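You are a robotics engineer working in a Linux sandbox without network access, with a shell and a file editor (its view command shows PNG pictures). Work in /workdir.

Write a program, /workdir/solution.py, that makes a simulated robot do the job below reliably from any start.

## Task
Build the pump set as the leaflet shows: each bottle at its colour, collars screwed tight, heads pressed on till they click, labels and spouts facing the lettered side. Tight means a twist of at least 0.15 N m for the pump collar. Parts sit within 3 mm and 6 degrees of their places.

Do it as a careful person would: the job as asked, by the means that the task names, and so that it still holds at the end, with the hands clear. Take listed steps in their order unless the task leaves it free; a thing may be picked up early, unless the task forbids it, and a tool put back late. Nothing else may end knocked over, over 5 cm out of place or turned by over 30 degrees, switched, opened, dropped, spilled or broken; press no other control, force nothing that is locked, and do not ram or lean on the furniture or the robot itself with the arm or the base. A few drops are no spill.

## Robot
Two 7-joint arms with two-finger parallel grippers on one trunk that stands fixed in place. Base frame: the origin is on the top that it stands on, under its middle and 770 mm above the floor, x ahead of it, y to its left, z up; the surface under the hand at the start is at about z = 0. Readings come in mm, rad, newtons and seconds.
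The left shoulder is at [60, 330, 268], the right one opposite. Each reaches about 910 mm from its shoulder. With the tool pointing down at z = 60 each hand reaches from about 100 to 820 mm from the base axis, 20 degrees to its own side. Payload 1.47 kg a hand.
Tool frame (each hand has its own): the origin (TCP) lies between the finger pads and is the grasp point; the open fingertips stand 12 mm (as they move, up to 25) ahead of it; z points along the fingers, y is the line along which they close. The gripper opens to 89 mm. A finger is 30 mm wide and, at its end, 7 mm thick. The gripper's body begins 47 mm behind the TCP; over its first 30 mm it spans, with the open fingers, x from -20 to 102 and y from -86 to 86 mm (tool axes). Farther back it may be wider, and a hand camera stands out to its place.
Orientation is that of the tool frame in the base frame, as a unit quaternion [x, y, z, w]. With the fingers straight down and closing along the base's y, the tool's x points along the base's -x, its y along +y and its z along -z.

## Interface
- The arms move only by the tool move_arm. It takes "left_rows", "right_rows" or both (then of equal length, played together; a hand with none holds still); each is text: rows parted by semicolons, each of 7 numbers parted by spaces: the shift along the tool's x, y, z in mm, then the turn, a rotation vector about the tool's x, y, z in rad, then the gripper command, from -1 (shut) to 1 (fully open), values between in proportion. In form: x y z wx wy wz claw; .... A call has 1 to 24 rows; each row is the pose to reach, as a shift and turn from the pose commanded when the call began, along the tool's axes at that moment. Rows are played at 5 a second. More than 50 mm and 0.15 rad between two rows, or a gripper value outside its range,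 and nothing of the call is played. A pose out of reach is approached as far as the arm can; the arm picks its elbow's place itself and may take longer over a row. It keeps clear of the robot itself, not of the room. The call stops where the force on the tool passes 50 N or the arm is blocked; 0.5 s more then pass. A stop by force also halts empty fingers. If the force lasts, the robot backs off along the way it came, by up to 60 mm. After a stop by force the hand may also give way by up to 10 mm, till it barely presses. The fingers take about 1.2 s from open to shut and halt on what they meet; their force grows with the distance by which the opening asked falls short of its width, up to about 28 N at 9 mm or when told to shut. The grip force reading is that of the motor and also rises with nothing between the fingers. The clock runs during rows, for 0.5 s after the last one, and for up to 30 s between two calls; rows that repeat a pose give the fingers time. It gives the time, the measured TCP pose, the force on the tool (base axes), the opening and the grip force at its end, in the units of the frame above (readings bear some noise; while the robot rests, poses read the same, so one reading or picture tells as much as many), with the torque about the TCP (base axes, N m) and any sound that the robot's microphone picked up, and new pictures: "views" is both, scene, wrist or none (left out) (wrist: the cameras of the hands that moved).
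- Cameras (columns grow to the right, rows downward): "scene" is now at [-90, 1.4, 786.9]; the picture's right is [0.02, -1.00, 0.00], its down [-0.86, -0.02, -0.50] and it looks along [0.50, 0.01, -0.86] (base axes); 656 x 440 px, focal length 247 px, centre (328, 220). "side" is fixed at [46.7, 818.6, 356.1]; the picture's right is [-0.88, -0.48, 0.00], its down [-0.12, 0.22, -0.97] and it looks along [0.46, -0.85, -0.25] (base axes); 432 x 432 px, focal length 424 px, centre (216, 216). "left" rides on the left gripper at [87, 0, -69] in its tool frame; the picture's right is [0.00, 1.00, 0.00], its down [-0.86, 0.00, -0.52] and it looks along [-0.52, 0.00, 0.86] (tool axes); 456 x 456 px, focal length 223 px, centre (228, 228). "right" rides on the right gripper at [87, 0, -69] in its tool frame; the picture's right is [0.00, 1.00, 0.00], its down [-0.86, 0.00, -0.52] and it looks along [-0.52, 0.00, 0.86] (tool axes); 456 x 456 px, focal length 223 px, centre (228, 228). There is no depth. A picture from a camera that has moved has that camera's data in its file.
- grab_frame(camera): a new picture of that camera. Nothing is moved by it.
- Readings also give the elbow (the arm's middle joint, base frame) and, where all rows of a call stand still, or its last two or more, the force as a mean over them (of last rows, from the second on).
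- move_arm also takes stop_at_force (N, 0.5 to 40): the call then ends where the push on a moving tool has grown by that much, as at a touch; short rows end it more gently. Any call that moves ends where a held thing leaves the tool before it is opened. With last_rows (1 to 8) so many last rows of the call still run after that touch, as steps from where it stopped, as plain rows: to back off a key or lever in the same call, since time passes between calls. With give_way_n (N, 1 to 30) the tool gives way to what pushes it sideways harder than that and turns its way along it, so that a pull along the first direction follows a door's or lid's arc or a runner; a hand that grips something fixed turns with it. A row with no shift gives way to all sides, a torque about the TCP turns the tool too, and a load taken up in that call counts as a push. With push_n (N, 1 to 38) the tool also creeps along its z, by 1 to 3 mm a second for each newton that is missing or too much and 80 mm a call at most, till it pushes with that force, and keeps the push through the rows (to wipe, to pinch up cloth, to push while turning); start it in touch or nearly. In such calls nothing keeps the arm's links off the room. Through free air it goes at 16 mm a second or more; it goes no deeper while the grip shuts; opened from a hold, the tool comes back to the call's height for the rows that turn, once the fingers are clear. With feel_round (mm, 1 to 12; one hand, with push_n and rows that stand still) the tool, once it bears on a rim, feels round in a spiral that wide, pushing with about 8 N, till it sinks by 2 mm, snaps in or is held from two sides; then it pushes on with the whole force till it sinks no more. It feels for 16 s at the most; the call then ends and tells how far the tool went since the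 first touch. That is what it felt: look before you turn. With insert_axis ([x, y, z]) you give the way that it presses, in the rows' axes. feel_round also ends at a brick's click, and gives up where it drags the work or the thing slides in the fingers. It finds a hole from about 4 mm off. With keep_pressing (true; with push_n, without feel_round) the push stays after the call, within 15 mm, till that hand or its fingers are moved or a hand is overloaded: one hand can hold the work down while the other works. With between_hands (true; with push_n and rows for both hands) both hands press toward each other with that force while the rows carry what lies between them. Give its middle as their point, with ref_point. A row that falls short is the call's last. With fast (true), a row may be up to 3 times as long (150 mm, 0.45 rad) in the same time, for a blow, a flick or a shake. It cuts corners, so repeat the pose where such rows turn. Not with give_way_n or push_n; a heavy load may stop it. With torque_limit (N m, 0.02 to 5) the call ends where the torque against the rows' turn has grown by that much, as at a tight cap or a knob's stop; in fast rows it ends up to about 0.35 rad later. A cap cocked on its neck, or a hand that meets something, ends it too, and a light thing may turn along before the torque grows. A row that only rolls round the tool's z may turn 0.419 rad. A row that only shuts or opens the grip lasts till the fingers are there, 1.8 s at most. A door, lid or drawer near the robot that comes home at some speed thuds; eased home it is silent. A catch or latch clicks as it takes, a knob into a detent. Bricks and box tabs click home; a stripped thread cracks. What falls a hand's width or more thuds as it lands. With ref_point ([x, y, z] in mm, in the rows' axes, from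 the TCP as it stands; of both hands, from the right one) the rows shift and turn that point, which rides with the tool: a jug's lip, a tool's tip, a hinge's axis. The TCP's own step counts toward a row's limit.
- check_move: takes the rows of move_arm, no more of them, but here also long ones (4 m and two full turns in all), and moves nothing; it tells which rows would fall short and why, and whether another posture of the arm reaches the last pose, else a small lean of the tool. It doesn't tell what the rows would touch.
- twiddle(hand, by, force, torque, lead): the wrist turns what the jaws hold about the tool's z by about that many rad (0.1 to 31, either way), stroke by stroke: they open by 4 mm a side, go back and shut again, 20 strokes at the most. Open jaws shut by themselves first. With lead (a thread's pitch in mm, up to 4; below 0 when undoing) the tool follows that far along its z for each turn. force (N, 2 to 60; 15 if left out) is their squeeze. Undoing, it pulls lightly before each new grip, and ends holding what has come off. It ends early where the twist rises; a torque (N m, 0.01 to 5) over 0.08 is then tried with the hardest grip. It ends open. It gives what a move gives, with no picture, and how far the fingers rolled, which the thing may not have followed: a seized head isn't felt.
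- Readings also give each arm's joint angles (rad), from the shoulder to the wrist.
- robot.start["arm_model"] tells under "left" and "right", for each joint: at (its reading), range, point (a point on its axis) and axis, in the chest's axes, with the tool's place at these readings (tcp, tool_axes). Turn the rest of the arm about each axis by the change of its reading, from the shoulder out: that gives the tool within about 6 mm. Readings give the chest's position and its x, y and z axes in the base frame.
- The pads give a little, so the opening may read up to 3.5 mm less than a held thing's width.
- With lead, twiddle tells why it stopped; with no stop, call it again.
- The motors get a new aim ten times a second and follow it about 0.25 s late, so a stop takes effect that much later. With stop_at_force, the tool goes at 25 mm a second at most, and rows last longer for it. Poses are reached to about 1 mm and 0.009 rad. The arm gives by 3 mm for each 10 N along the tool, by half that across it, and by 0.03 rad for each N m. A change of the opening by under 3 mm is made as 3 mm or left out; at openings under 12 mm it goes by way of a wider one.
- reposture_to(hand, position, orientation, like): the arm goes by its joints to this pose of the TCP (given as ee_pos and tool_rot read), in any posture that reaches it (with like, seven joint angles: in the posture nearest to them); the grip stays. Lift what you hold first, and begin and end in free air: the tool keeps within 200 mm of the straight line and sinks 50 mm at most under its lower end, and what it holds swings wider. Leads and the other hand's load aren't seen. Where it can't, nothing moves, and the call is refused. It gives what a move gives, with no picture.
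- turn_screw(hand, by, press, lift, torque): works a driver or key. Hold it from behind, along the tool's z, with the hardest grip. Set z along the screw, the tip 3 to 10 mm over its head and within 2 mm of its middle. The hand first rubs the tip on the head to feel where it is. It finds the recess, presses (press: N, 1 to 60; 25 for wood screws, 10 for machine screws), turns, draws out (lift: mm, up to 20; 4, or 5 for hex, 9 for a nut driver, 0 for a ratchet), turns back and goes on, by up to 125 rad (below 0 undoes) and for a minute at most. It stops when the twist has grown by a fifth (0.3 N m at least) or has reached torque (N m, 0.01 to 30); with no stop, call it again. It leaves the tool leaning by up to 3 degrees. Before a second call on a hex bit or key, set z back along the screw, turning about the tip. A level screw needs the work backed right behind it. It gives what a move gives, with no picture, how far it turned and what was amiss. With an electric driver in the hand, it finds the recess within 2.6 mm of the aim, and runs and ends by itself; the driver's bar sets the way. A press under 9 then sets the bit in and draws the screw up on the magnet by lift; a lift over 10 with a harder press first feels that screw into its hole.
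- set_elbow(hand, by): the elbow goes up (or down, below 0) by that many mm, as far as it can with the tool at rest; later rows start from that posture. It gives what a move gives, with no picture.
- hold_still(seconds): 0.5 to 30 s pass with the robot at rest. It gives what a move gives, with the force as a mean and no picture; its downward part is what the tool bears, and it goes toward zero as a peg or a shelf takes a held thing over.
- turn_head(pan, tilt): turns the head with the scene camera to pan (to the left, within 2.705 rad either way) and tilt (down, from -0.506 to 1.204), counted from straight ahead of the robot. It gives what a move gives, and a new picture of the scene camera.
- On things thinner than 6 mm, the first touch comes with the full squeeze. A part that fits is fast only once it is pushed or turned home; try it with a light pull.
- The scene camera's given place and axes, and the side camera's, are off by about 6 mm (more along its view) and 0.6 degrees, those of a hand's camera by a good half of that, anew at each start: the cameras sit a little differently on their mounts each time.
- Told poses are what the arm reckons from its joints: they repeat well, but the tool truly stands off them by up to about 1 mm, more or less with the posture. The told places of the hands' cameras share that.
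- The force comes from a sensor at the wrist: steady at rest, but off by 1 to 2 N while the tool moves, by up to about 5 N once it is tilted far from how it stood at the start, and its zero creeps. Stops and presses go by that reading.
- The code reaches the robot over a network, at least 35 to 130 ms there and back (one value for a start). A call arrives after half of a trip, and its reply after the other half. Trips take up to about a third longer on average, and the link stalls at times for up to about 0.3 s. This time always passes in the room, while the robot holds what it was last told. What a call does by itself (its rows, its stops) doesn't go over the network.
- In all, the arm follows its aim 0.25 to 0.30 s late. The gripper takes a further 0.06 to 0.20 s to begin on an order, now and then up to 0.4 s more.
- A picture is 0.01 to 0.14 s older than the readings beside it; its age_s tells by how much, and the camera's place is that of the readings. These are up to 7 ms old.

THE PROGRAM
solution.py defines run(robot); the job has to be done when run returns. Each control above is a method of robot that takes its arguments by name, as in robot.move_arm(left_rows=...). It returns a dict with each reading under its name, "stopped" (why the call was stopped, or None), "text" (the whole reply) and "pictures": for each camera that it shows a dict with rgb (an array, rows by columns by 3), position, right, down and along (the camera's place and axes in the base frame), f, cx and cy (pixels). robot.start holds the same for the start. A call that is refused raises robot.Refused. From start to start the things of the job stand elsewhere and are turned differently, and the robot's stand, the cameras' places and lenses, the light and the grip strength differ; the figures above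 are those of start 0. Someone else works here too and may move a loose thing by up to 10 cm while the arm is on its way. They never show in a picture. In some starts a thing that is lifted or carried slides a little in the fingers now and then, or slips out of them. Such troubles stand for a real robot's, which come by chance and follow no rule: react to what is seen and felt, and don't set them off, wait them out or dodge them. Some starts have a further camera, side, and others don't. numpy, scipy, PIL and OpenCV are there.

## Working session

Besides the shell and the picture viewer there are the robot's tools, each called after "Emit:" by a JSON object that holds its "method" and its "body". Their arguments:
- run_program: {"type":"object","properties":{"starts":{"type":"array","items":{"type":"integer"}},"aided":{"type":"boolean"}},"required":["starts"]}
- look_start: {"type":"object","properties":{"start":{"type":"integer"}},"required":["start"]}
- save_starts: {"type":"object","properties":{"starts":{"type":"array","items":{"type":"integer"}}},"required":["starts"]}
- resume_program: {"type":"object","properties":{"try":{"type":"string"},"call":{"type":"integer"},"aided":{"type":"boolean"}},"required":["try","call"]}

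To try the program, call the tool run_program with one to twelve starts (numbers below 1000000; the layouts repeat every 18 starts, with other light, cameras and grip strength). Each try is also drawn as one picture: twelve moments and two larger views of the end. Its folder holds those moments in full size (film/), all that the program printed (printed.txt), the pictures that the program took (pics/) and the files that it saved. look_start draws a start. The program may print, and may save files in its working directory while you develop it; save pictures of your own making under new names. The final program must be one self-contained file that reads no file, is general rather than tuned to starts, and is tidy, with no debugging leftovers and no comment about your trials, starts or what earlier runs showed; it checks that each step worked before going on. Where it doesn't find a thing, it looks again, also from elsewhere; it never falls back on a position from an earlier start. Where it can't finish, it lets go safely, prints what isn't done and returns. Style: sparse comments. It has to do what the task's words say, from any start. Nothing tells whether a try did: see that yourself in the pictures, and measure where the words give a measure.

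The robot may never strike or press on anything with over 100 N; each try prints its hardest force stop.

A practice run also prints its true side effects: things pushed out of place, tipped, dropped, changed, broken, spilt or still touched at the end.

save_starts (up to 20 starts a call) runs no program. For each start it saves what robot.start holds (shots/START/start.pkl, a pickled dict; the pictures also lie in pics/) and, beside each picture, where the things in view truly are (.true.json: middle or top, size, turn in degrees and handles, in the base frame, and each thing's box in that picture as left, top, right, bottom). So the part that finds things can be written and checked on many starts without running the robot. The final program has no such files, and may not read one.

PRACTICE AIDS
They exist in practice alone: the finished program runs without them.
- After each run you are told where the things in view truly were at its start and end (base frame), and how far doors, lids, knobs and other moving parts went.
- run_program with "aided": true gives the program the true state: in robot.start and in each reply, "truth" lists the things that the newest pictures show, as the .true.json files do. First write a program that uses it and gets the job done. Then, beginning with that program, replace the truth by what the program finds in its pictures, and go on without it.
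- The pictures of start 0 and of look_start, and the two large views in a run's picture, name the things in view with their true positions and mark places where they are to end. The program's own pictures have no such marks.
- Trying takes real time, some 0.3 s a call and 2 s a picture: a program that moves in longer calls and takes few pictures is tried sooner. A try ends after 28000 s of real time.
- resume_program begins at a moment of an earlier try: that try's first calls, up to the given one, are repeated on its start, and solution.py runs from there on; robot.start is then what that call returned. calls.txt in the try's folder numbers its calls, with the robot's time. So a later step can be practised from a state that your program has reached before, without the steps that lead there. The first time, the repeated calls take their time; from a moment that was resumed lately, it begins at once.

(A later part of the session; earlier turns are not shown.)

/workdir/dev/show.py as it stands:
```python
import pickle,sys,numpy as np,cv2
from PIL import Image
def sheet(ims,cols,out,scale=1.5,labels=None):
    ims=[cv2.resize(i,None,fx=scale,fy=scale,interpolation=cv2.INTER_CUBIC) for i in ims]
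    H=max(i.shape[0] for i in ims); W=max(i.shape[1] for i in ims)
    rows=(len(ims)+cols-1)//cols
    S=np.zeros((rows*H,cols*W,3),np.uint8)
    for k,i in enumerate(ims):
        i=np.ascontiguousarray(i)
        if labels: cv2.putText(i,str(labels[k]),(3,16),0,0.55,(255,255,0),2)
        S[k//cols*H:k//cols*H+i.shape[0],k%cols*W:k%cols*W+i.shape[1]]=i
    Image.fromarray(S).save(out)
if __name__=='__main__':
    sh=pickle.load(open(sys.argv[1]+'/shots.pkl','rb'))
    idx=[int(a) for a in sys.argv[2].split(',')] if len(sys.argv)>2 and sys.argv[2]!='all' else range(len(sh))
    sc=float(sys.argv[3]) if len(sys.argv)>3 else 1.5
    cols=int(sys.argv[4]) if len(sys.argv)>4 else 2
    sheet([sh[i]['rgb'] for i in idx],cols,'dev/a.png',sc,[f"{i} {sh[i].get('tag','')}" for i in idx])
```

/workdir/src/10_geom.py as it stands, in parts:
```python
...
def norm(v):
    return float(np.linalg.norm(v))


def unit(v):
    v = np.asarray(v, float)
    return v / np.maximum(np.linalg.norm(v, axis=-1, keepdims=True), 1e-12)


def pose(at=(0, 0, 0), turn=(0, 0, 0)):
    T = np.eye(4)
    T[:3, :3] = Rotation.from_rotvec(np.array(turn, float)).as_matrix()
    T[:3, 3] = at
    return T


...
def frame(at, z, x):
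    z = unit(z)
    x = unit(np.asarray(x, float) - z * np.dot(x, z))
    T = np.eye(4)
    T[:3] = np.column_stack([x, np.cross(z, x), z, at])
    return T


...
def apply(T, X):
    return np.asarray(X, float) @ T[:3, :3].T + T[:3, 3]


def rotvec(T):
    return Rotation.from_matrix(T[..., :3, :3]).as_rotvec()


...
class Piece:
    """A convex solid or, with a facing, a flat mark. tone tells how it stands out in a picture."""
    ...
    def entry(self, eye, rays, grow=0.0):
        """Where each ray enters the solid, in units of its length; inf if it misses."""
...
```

View /workdir/dev/a.png

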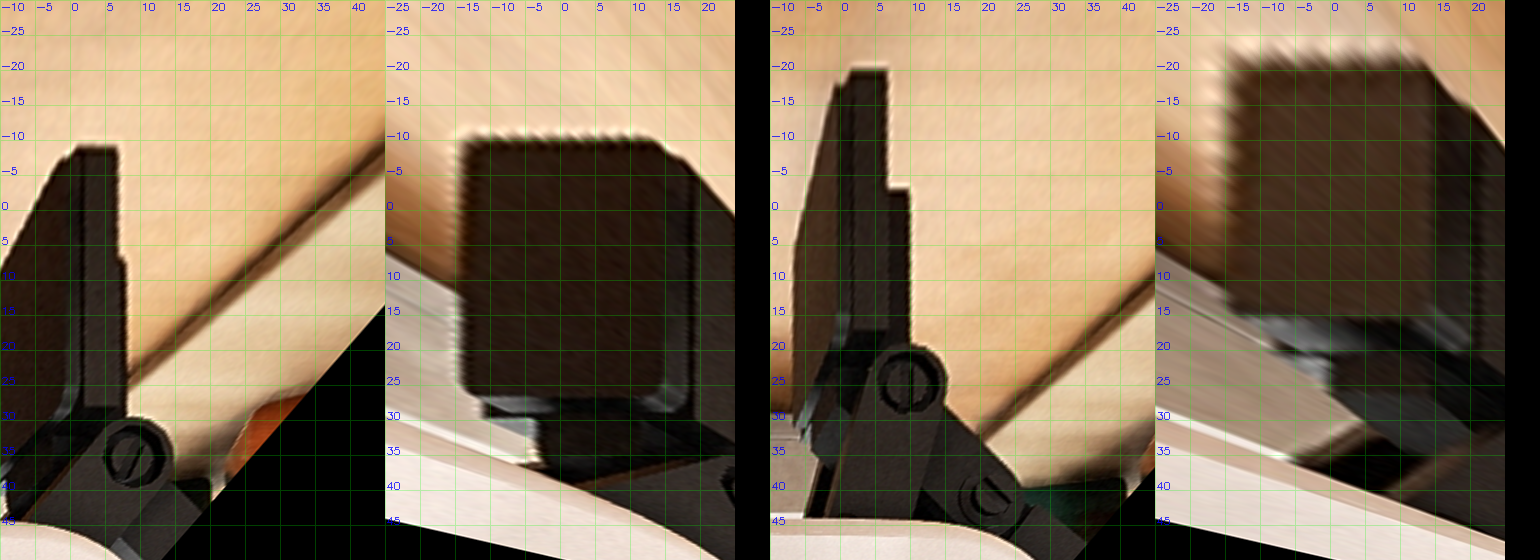

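```bash
cd /workdir; cat > src/20_shapes.py <<'E'


# ---------------------------------------------------------------- shapes

# Weights on the outward slope of red, green, blue and warmth at an outline.
DARK, PALE = np.array([1, 1, 1, 0]) / 3, np.array([0, 0, -0.4, 0.8])
CAMERA = frame((87, 0, -69.3), (-0.5168, 0, 0.8561), EY)
OPEN = 88.8


def reach(width):
    """How far the fingertips stand ahead of the TCP."""
    return float(np.interp(width, (0, 10, 20, 34, 48, 70, 89), (24.3, 25.1, 25.3, 24.8, 23.2, 18.8, 12.1)))


def rounded(half_x, zs, ys, r):
    a = np.linspace(0, np.pi / 2, 5)
    return np.array([(sx * (half_x - r + r * np.cos(t)), y, z + sz * r * (np.sin(t) - 1))
                     for sx in (-1, 1) for z, sz in zip(zs, (-1, 1)) for t in a for y in ys])


def finger_pads(width, d=(15, 0.4, 37, 16, 1.8, 6.5, 0.0, 3, 0)):
    tip, y = reach(width), width / 2 + d[8]
    return [Piece(points * (1, side, 1), DARK) for side in (-1, 1) for points in (
        rounded(d[0], (tip - d[2], tip - d[1]), (y, y + d[4]), d[7]),
        rounded(d[3], (tip - 39, tip - d[6]), (y + d[4], y + d[5]), d[7]))]


def finger_backs(width):
    tip, y = reach(width), width / 2
    knee = (np.interp(width, (0, 25, 89), (54, 63, 86)), np.interp(width, (0, 25, 89), (-38, -42, -65)))
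    parts = [box((-9, 9), (y + 6, y + 13), (tip - 45, tip - 8)),
             np.vstack([box((-16, 16), (y, y + 15), (tip - 38, tip - 52)), box((-16, 16), (8, 34), (-50,))]),
             np.vstack([box((-8, 8), (y + 6, y + 18), (tip - 39,)), box((-8, 8), (knee[0],), (knee[1] - 8, knee[1] + 6)),
                        box((-8, 8), (30, 52), (-75,))])]
    return [Piece(points * (1, side, 1)) for side in (-1, 1) for points in parts]


PALM = [Piece(np.vstack([box((-28, 28), (-48, 48), (-44,)), box((-38, 38), (-52, 52), (-120, -155))]))]
LENS = [Piece(np.vstack([box((72, 106), (-16, 16), (-64, -100)), box((30,), (-8, 8), (-130,))])),
        Piece(box((-61, -30), (-20, 20), (-78, -120)))]

PITCH, POCKET, CADDY_TOP = 74.0, 25.0, 40.0
CADDY = [Piece(box((-115, 115), (-40, 40), (0, CADDY_TOP)), PALE)]
for _x in (-PITCH, 0, PITCH):
    CADDY += [Piece(pad((_x - POCKET, _x + POCKET), (-POCKET, POCKET), CADDY_TOP), DARK, EZ),
              Piece(pad((_x - 20, _x + 20), (-36, -29), CADDY_TOP), DARK, EZ)]
E
cat > src/30_fit.py <<'E'


# ---------------------------------------------------------------- fitting shapes to pictures

class Mount:
    """Where a camera sits on what carries it."""

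    def __init__(self, told):
        self.told, self.T = told, told.copy()


class View:
    def __init__(self, picture, mount, carrier, width=None):
        self.rgb = picture["rgb"].astype(np.float32)
        red, _, blue = cv2.split(self.rgb)
        self.layers = np.dstack([self.rgb, 255 * (red - blue) / (red + blue + 30)])
        self.f, self.centre = picture["f"], np.array([picture["cx"], picture["cy"]]) - 0.5
        self.size = np.array(self.rgb.shape[1::-1])
        self.mount, self.carrier, self.width = mount, carrier, width
        self.hidden = np.zeros(self.rgb.shape[:2], np.uint8)
        if width is not None:
            self.cover(finger_pads(width) + finger_backs(width) + PALM, carrier, 3)

    @property
    def T(self):
        return self.carrier @ self.mount.T

    @property
    def eye(self):
        return self.T[:3, 3]

    def pixels(self, X):
        c = apply(inv(self.T), X)
        return self.centre + self.f * c[..., :2] / np.maximum(c[..., 2:], 1.0)

    def rays(self, uv):
        n = (np.asarray(uv, float) - self.centre) / self.f
        return np.concatenate([n, np.ones_like(n[..., :1])], -1) @ self.T[:3, :3].T

    def on_level(self, uv, z):
        rays = self.rays(uv)
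        return self.eye + rays * (z - self.eye[2]) / np.minimum(rays[..., 2:], -0.05)

    def scale(self, X):
        """Pixels to the mm at X."""
        return self.f / max(apply(inv(self.T), X)[2], 1.0)

    def inside(self, uv, edge=2):
        return ((uv >= edge) & (uv <= self.size - 1 - edge)).all(-1)

    def sample(self, image, uv, smooth=cv2.INTER_LINEAR):
        grid = np.asarray(uv, np.float32).reshape(-1, 1, 2)
        parts = [cv2.remap(image, grid[i:i + 30000], None, smooth, borderMode=cv2.BORDER_REPLICATE)
                 for i in range(0, len(grid), 30000)]
        return np.concatenate(parts).reshape(uv.shape[:-1] + image.shape[2:])

    def clear(self, uv):
        return self.inside(uv) & (self.sample(self.hidden, uv, cv2.INTER_NEAREST) == 0)

    def silhouette(self, pieces, T, grow=0):
        mask = np.zeros_like(self.hidden)
        for piece in pieces:
            X = apply(T, piece.points)
            if apply(inv(self.T), X)[:, 2].max() > 5:
                hull = cv2.convexHull(np.clip(self.pixels(X), -2e4, 2e4).astype(np.float32))
                cv2.fillConvexPoly(mask, np.round(hull * 16).astype(np.int32), 1, shift=4)
        return cv2.dilate(mask, disc(grow)) if grow else mask

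    def cover(self, pieces, T, grow):
        self.hidden |= self.silhouette(pieces, T, grow)


def disc(r):
    return cv2.getStructuringElement(cv2.MORPH_ELLIPSE, (2 * r + 1, 2 * r + 1))


class Body:
    """A shape at a pose, which a fit may change by about slack (shift and turn, base axes)."""

    def __init__(self, pieces, T, slack=(20, 20, 20, 0.5, 0.5, 0.5), pivot=(0, 0, 0), held=False, screens=()):
        self.pieces, self.T, self.guess = pieces, T.copy(), T.copy()
        self.slack, self.pivot = np.maximum(np.array(slack, float), 1e-5), np.array(pivot, float)
        self.held, self.screens = held, screens
        self.support, self.count = 0.0, 0

    def seen_from(self, view):
        return view.carrier @ self.T if self.held else self.T


def outline(body, view, spacing=2.5):
    """The visible edge points of a body, with their outward normals in the picture and their tones."""
    T = body.seen_from(view)
    eye = apply(inv(T), view.eye)
    solids = [p for p in body.pieces if p.facing is None]
    found = [(np.zeros((0, 3)), np.zeros((0, 2)), np.zeros((0, 4)))]
    for piece in body.pieces:
        if piece.facing is not None and np.dot(unit(eye - piece.middle), piece.facing) < 0.2:
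            continue
        X = apply(T, piece.points)
        if apply(inv(view.T), X)[:, 2].min() < 15:
            continue
        uv = view.pixels(X)
        order = cv2.convexHull(uv.astype(np.float32), returnPoints=False)[:, 0]
        step = uv[np.roll(order, -1)] - uv[order]
        length = np.linalg.norm(step, axis=1)
        ends = np.cumsum(length)
        along = np.arange(spacing / 2, ends[-1], spacing)
        if len(along) < 3:
            continue
        i = np.searchsorted(ends, along)
        part = (1 - (ends[i] - along) / length[i])[:, None]
        P = piece.points[order[i]] * (1 - part) + piece.points[np.roll(order, -1)[i]] * part
        normal = unit(step[i])[:, ::-1] * (1, -1)
        at = view.pixels(apply(T, P))
        keep = view.inside(at) if body.held == "fingers" else view.clear(at)
        if not keep.any():
            continue
        P, normal, at = P[keep], normal[keep], at[keep]
        keep = np.ones(len(P), bool)
        beside = view.rays(at + 1.5 * normal) @ T[:3, :3]
        for other in solids:
            if other is piece:
                continue
            if piece.facing is None:
                keep &= np.isinf(other.entry(eye, beside))
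            else:
                keep &= other.entry(eye, P - eye) > 1 - 1.5 / norm(eye)
        for pieces, S in body.screens:
            local = inv(view.carrier @ S if body.held else S) @ T
            for other in pieces:
                keep &= other.entry(apply(local, eye), (P - eye) @ local[:3, :3].T, 1.0) > 0.985
        tone = np.zeros(4) if piece.tone is None else piece.tone
        found.append((P[keep], normal[keep], np.tile(tone, (keep.sum(), 1))))
    return [np.concatenate(column) for column in zip(*found)]


def find_edges(view, at, normal, tone, span):
    """For each outline point: how far along its normal the picture's edge lies, and how strong that is."""
    s = np.arange(-span - 1.5, span + 1.51, 0.5)
    line = at[:, None] + s[None, :, None] * normal[:, None]
    side = normal[:, None, ::-1] * (1, -1)
    profile = sum(view.sample(view.layers, line + k * side, cv2.INTER_CUBIC) for k in (-1, 0, 1)) / 3
    slope = profile[:, 4:] - profile[:, :-4]
    s = s[2:-2]
    strength = np.where(tone.any(1)[:, None], (slope * tone[:, None]).sum(2), np.linalg.norm(slope, axis=2) / 1.5)
    peak = (strength[:, 1:-1] >= strength[:, :-2]) & (strength[:, 1:-1] > strength[:, 2:])
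    merit = np.where(peak, np.minimum(strength[:, 1:-1], 60) * np.exp(-0.5 * (s[1:-1] / span) ** 2), 0)
    k, row = merit.argmax(1) + 1, np.arange(len(at))
    a, b, c = strength[row, k - 1], strength[row, k], strength[row, k + 1]
    offset = s[k] + 0.25 * np.clip((c - a) / np.maximum(2 * b - a - c, 1e-6), -1, 1)
    return offset, np.where(merit.max(1) > 0, b, 0)


def refine(bodies, views, spans=(6, 4, 2, 1.5), mount=None):
    """Moves the bodies, and the camera's mount if given, till the outlines lie on the pictures' edges."""
    n = 6 * len(bodies)
    for span in spans:
        pairs = []
        for (b, body), view in itertools.product(enumerate(bodies), views):
            P, normal, tone = outline(body, view)
            if len(P):
                at = view.pixels(apply(body.seen_from(view), P))
                offset, strength = find_edges(view, at, normal, tone, span)
                pairs.append((b, view, P, normal, at + normal * offset[:, None], np.clip((strength - 6) / 20, 0, 1)))
        for _ in range(4):
            H, g = np.zeros((n + 6, n + 6)), np.zeros(n + 6)
            hits = np.zeros((len(bodies), 2))
            for b, view, P, normal, edge, weight in pairs:
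                body = bodies[b]
                T = body.seen_from(view)
                X = apply(T, P)
                c = apply(inv(view.T), X)
                miss = ((view.pixels(X) - edge) * normal).sum(1)
                pull = view.f / c[:, 2:] * np.column_stack([normal, -(normal * c[:, :2]).sum(1) / c[:, 2]])
                own = pull @ (body.T @ inv(T) @ view.T)[:3, :3].T
                J = np.zeros((len(P), n + 6))
                J[:, 6 * b:6 * b + 6] = np.hstack([own, np.cross((P - body.pivot) @ body.T[:3, :3].T, own)])
                J[:, n:] = -np.hstack([pull, np.cross(c, pull)])
                w = weight / (1 + (miss / (0.3 * span)) ** 2) ** 2
                H += J.T @ (J * w[:, None])
                g += J.T @ (w * miss)
                hits[b] += ((weight > 0.2) & (np.abs(miss) < 0.9)).sum(), len(P)
            slack = np.concatenate([body.slack for body in bodies] + [(2, 2, 3, 0.006, 0.006, 0.006) if mount else [1e-7] * 6])
            drift = [np.append(apply(body.T, body.pivot) - apply(body.guess, body.pivot), rotvec(body.T @ inv(body.guess)))
                     for body in bodies]
            moved = inv(mount.told) @ mount.T if mount else np.eye(4)
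            drift = np.concatenate(drift + [moved[:3, 3], rotvec(moved)])
            step = -np.linalg.solve(H + np.diag(slack ** -2), g + drift / slack ** 2)
            for b, body in enumerate(bodies):
                centre = apply(body.T, body.pivot)
                body.T = pose(centre + step[6 * b:6 * b + 3], step[6 * b + 3:6 * b + 6]) @ pose(-centre) @ body.T
                body.support, body.count = hits[b, 0] / max(hits[b, 1], 1), int(hits[b, 1])
            if mount:
                mount.T = mount.T @ pose(step[n:n + 3], step[n + 3:])
    return bodies[0]
E
cat > dev/lib.py <<'E'
import glob,pickle,sys,json,time
for _f in sorted(glob.glob('/workdir/src/*.py')): exec(compile(open(_f).read(),_f,'exec'))
sys.path.insert(0,'/workdir/dev')
from show import sheet
def camT(p):
    return frame(p['position'],p['along'],p['right'])
def draw(view,bodies,scale=3,crop=None,span=1.5):
    im=cv2.resize(view.rgb.astype('u1'),None,fx=scale,fy=scale,interpolation=cv2.INTER_CUBIC)
    allp=[]
    for body in bodies:
        P,n,t=outline(body,view)
        if not len(P): continue
        at=view.pixels(apply(body.seen_from(view),P)); o,s=find_edges(view,at,n,t,span); allp.append(at)
        for a,oo,ss in zip(at,o,s):
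            cv2.circle(im,tuple(np.round(((a+.5)*scale-.5)*16).astype(int)),14,(0,255,0) if ss>10 and abs(oo)<.9 else (255,0,255),-1,cv2.LINE_AA,4)
    if crop is not None:
        c=np.vstack(allp).mean(0) if allp else view.centre
        M=np.float32([[1,0,crop*scale/2-c[0]*scale],[0,1,crop*scale/2-c[1]*scale]]).round()
        im=cv2.warpAffine(im,M,(int(crop*scale),)*2)
    return im
E
cat > dev/fing.py <<'E'
exec(open('/workdir/dev/lib.py').read())
from scipy.optimize import least_squares
V=[]
for s in range(18):
    st=pickle.load(open(f'/workdir/shots/{s}/start.pkl','rb'))
    for h in('left','right'):
        V.append(View(st['pictures'][h],Mount(CAMERA),np.eye(4),88.8))
d=np.array([15, 0.4, 37, 16, 1.8, 6.5, 0.0, 3, 0.])
def body(d): return Body(finger_pads(88.8,d),np.eye(4),[0]*6,held='fingers',screens=[(finger_backs(88.8),np.eye(4))])
for v in V:
    b=refine([body(d)],[v],(8,6,4,2,1.5),v.mount); m=inv(CAMERA)@v.mount.T
    print(m[:3,3].round(2),np.degrees(rotvec(m)).round(2),round(b.support,2),b.count)
M=np.array([np.append((inv(CAMERA)@v.mount.T)[:3,3],np.degrees(rotvec(inv(CAMERA)@v.mount.T))) for v in V]); print(M.mean(0),M.std(0))
sheet([draw(v,[body(d)],4)[1000:1700,1150:1600] for v in V[:6:2]],3,'/workdir/dev/a.png',1)
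E
python3 dev/fing.py
```

```text
[-0.09  3.98 -3.55] [-0.25 -0.05 -0.08] 0.77 146
[-2.75 -0.26  0.76] [ 0.18 -0.14 -0.04] 0.58 166
[1.71 0.38 0.84] [-0.01  0.13 -0.11] 0.76 163
[-0.33  0.71  2.05] [ 0.03 -0.16 -0.3 ] 0.75 167
[ 0.64 -1.05  2.99] [ 0.14 -0.09 -0.25] 0.73 173
[ 0.6   1.72 -3.88] [-0.08  0.01  0.13] 0.79 148
[-0.13 -1.   -3.77] [ 0.09  0.01 -0.08] 0.76 153
[-2.27  0.36 -4.33] [-0.08 -0.22 -0.12] 0.79 149
[-0.74  0.02 -1.82] [-0.02 -0.03 -0.03] 0.43 153
[-1.17  1.77  1.26] [-0.06 -0.11  0.03] 0.56 162
[-0.71  0.39 -1.05] [-0.07  0.04  0.06] 0.3 159
[-0.63  1.29  4.07] [-0.03 -0.09  0.01] 0.7 173
[-0.3   1.86  5.73] [ 0.08 -0.    0.08] 0.77 177
[-1.79  2.6  -2.11] [-0.13 -0.2  -0.01] 0.75 153
[-0.81  1.21 -0.59] [-0.    0.04  0.21] 0.76 158
[ 0.7  -1.59  1.86] [ 0.04 -0.05 -0.09] 0.38 169
[-1.71 -2.47  1.7 ] [0.14 0.01 0.1 ] 0.75 171
[ 0.72  3.52 -4.85] [-0.21 -0.02 -0.13] 0.77 142
[-2.53 -0.55 -0.02] [ 0.07 -0.21  0.1 ] 0.77 163
[-0.25  0.45 -0.85] [ 0.   -0.2  -0.35] 0.76 157
[-1.66  0.69  0.2 ] [ 0.01 -0.14 -0.17] 0.75 161
[-0.43  3.37 -1.6 ] [-0.14 -0.21 -0.19] 0.78 152
[-0.86 -0.38  6.35] [ 0.14 -0.09 -0.05] 0.75 182
[ 0.39  0.7  -2.64] [-0.01 -0.04  0.03] 0.75 153
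[-0.76  1.01 -1.95] [-0.03 -0.02 -0.07] 0.74 155
[-1.93 -1.03 -3.32] [ 0.03 -0.17  0.13] 0.72 154
[-1.12  1.69  4.23] [ 0.09 -0.07  0.08] 0.72 173
[-0.19 -0.15  0.57] [-0.02  0.05 -0.03] 0.42 163
[-0.66 -1.9   0.78] [0.1  0.06 0.13] 0.42 165
[ 1.77 -0.08 -4.89] [-0.08  0.12 -0.16] 0.52 149
[ 1.17  0.36 -4.07] [-0.05  0.17  0.06] 0.72 151
[ 1.55 -1.74 -4.23] [ 0.11  0.06 -0.  ] 0.76 153
[-1.77 -1.42  1.73] [ 0.06 -0.06  0.22] 0.54 168
[-0.99  2.9  -2.4 ] [-0.15 -0.16 -0.2 ] 0.79 151
[-0.89  0.61 -5.9 ] [-0.13 -0.16 -0.01] 0.54 145
[-0.88 -1.06  5.74] [ 0.12 -0.02  0.07] 0.75 181
[-0.53020301  0.47008578 -0.47167196 -0.00338302 -0.05472504 -0.02906597] [1.13090424 1.56423649 3.23312374 0.10220654 0.10191638 0.13356019]
```

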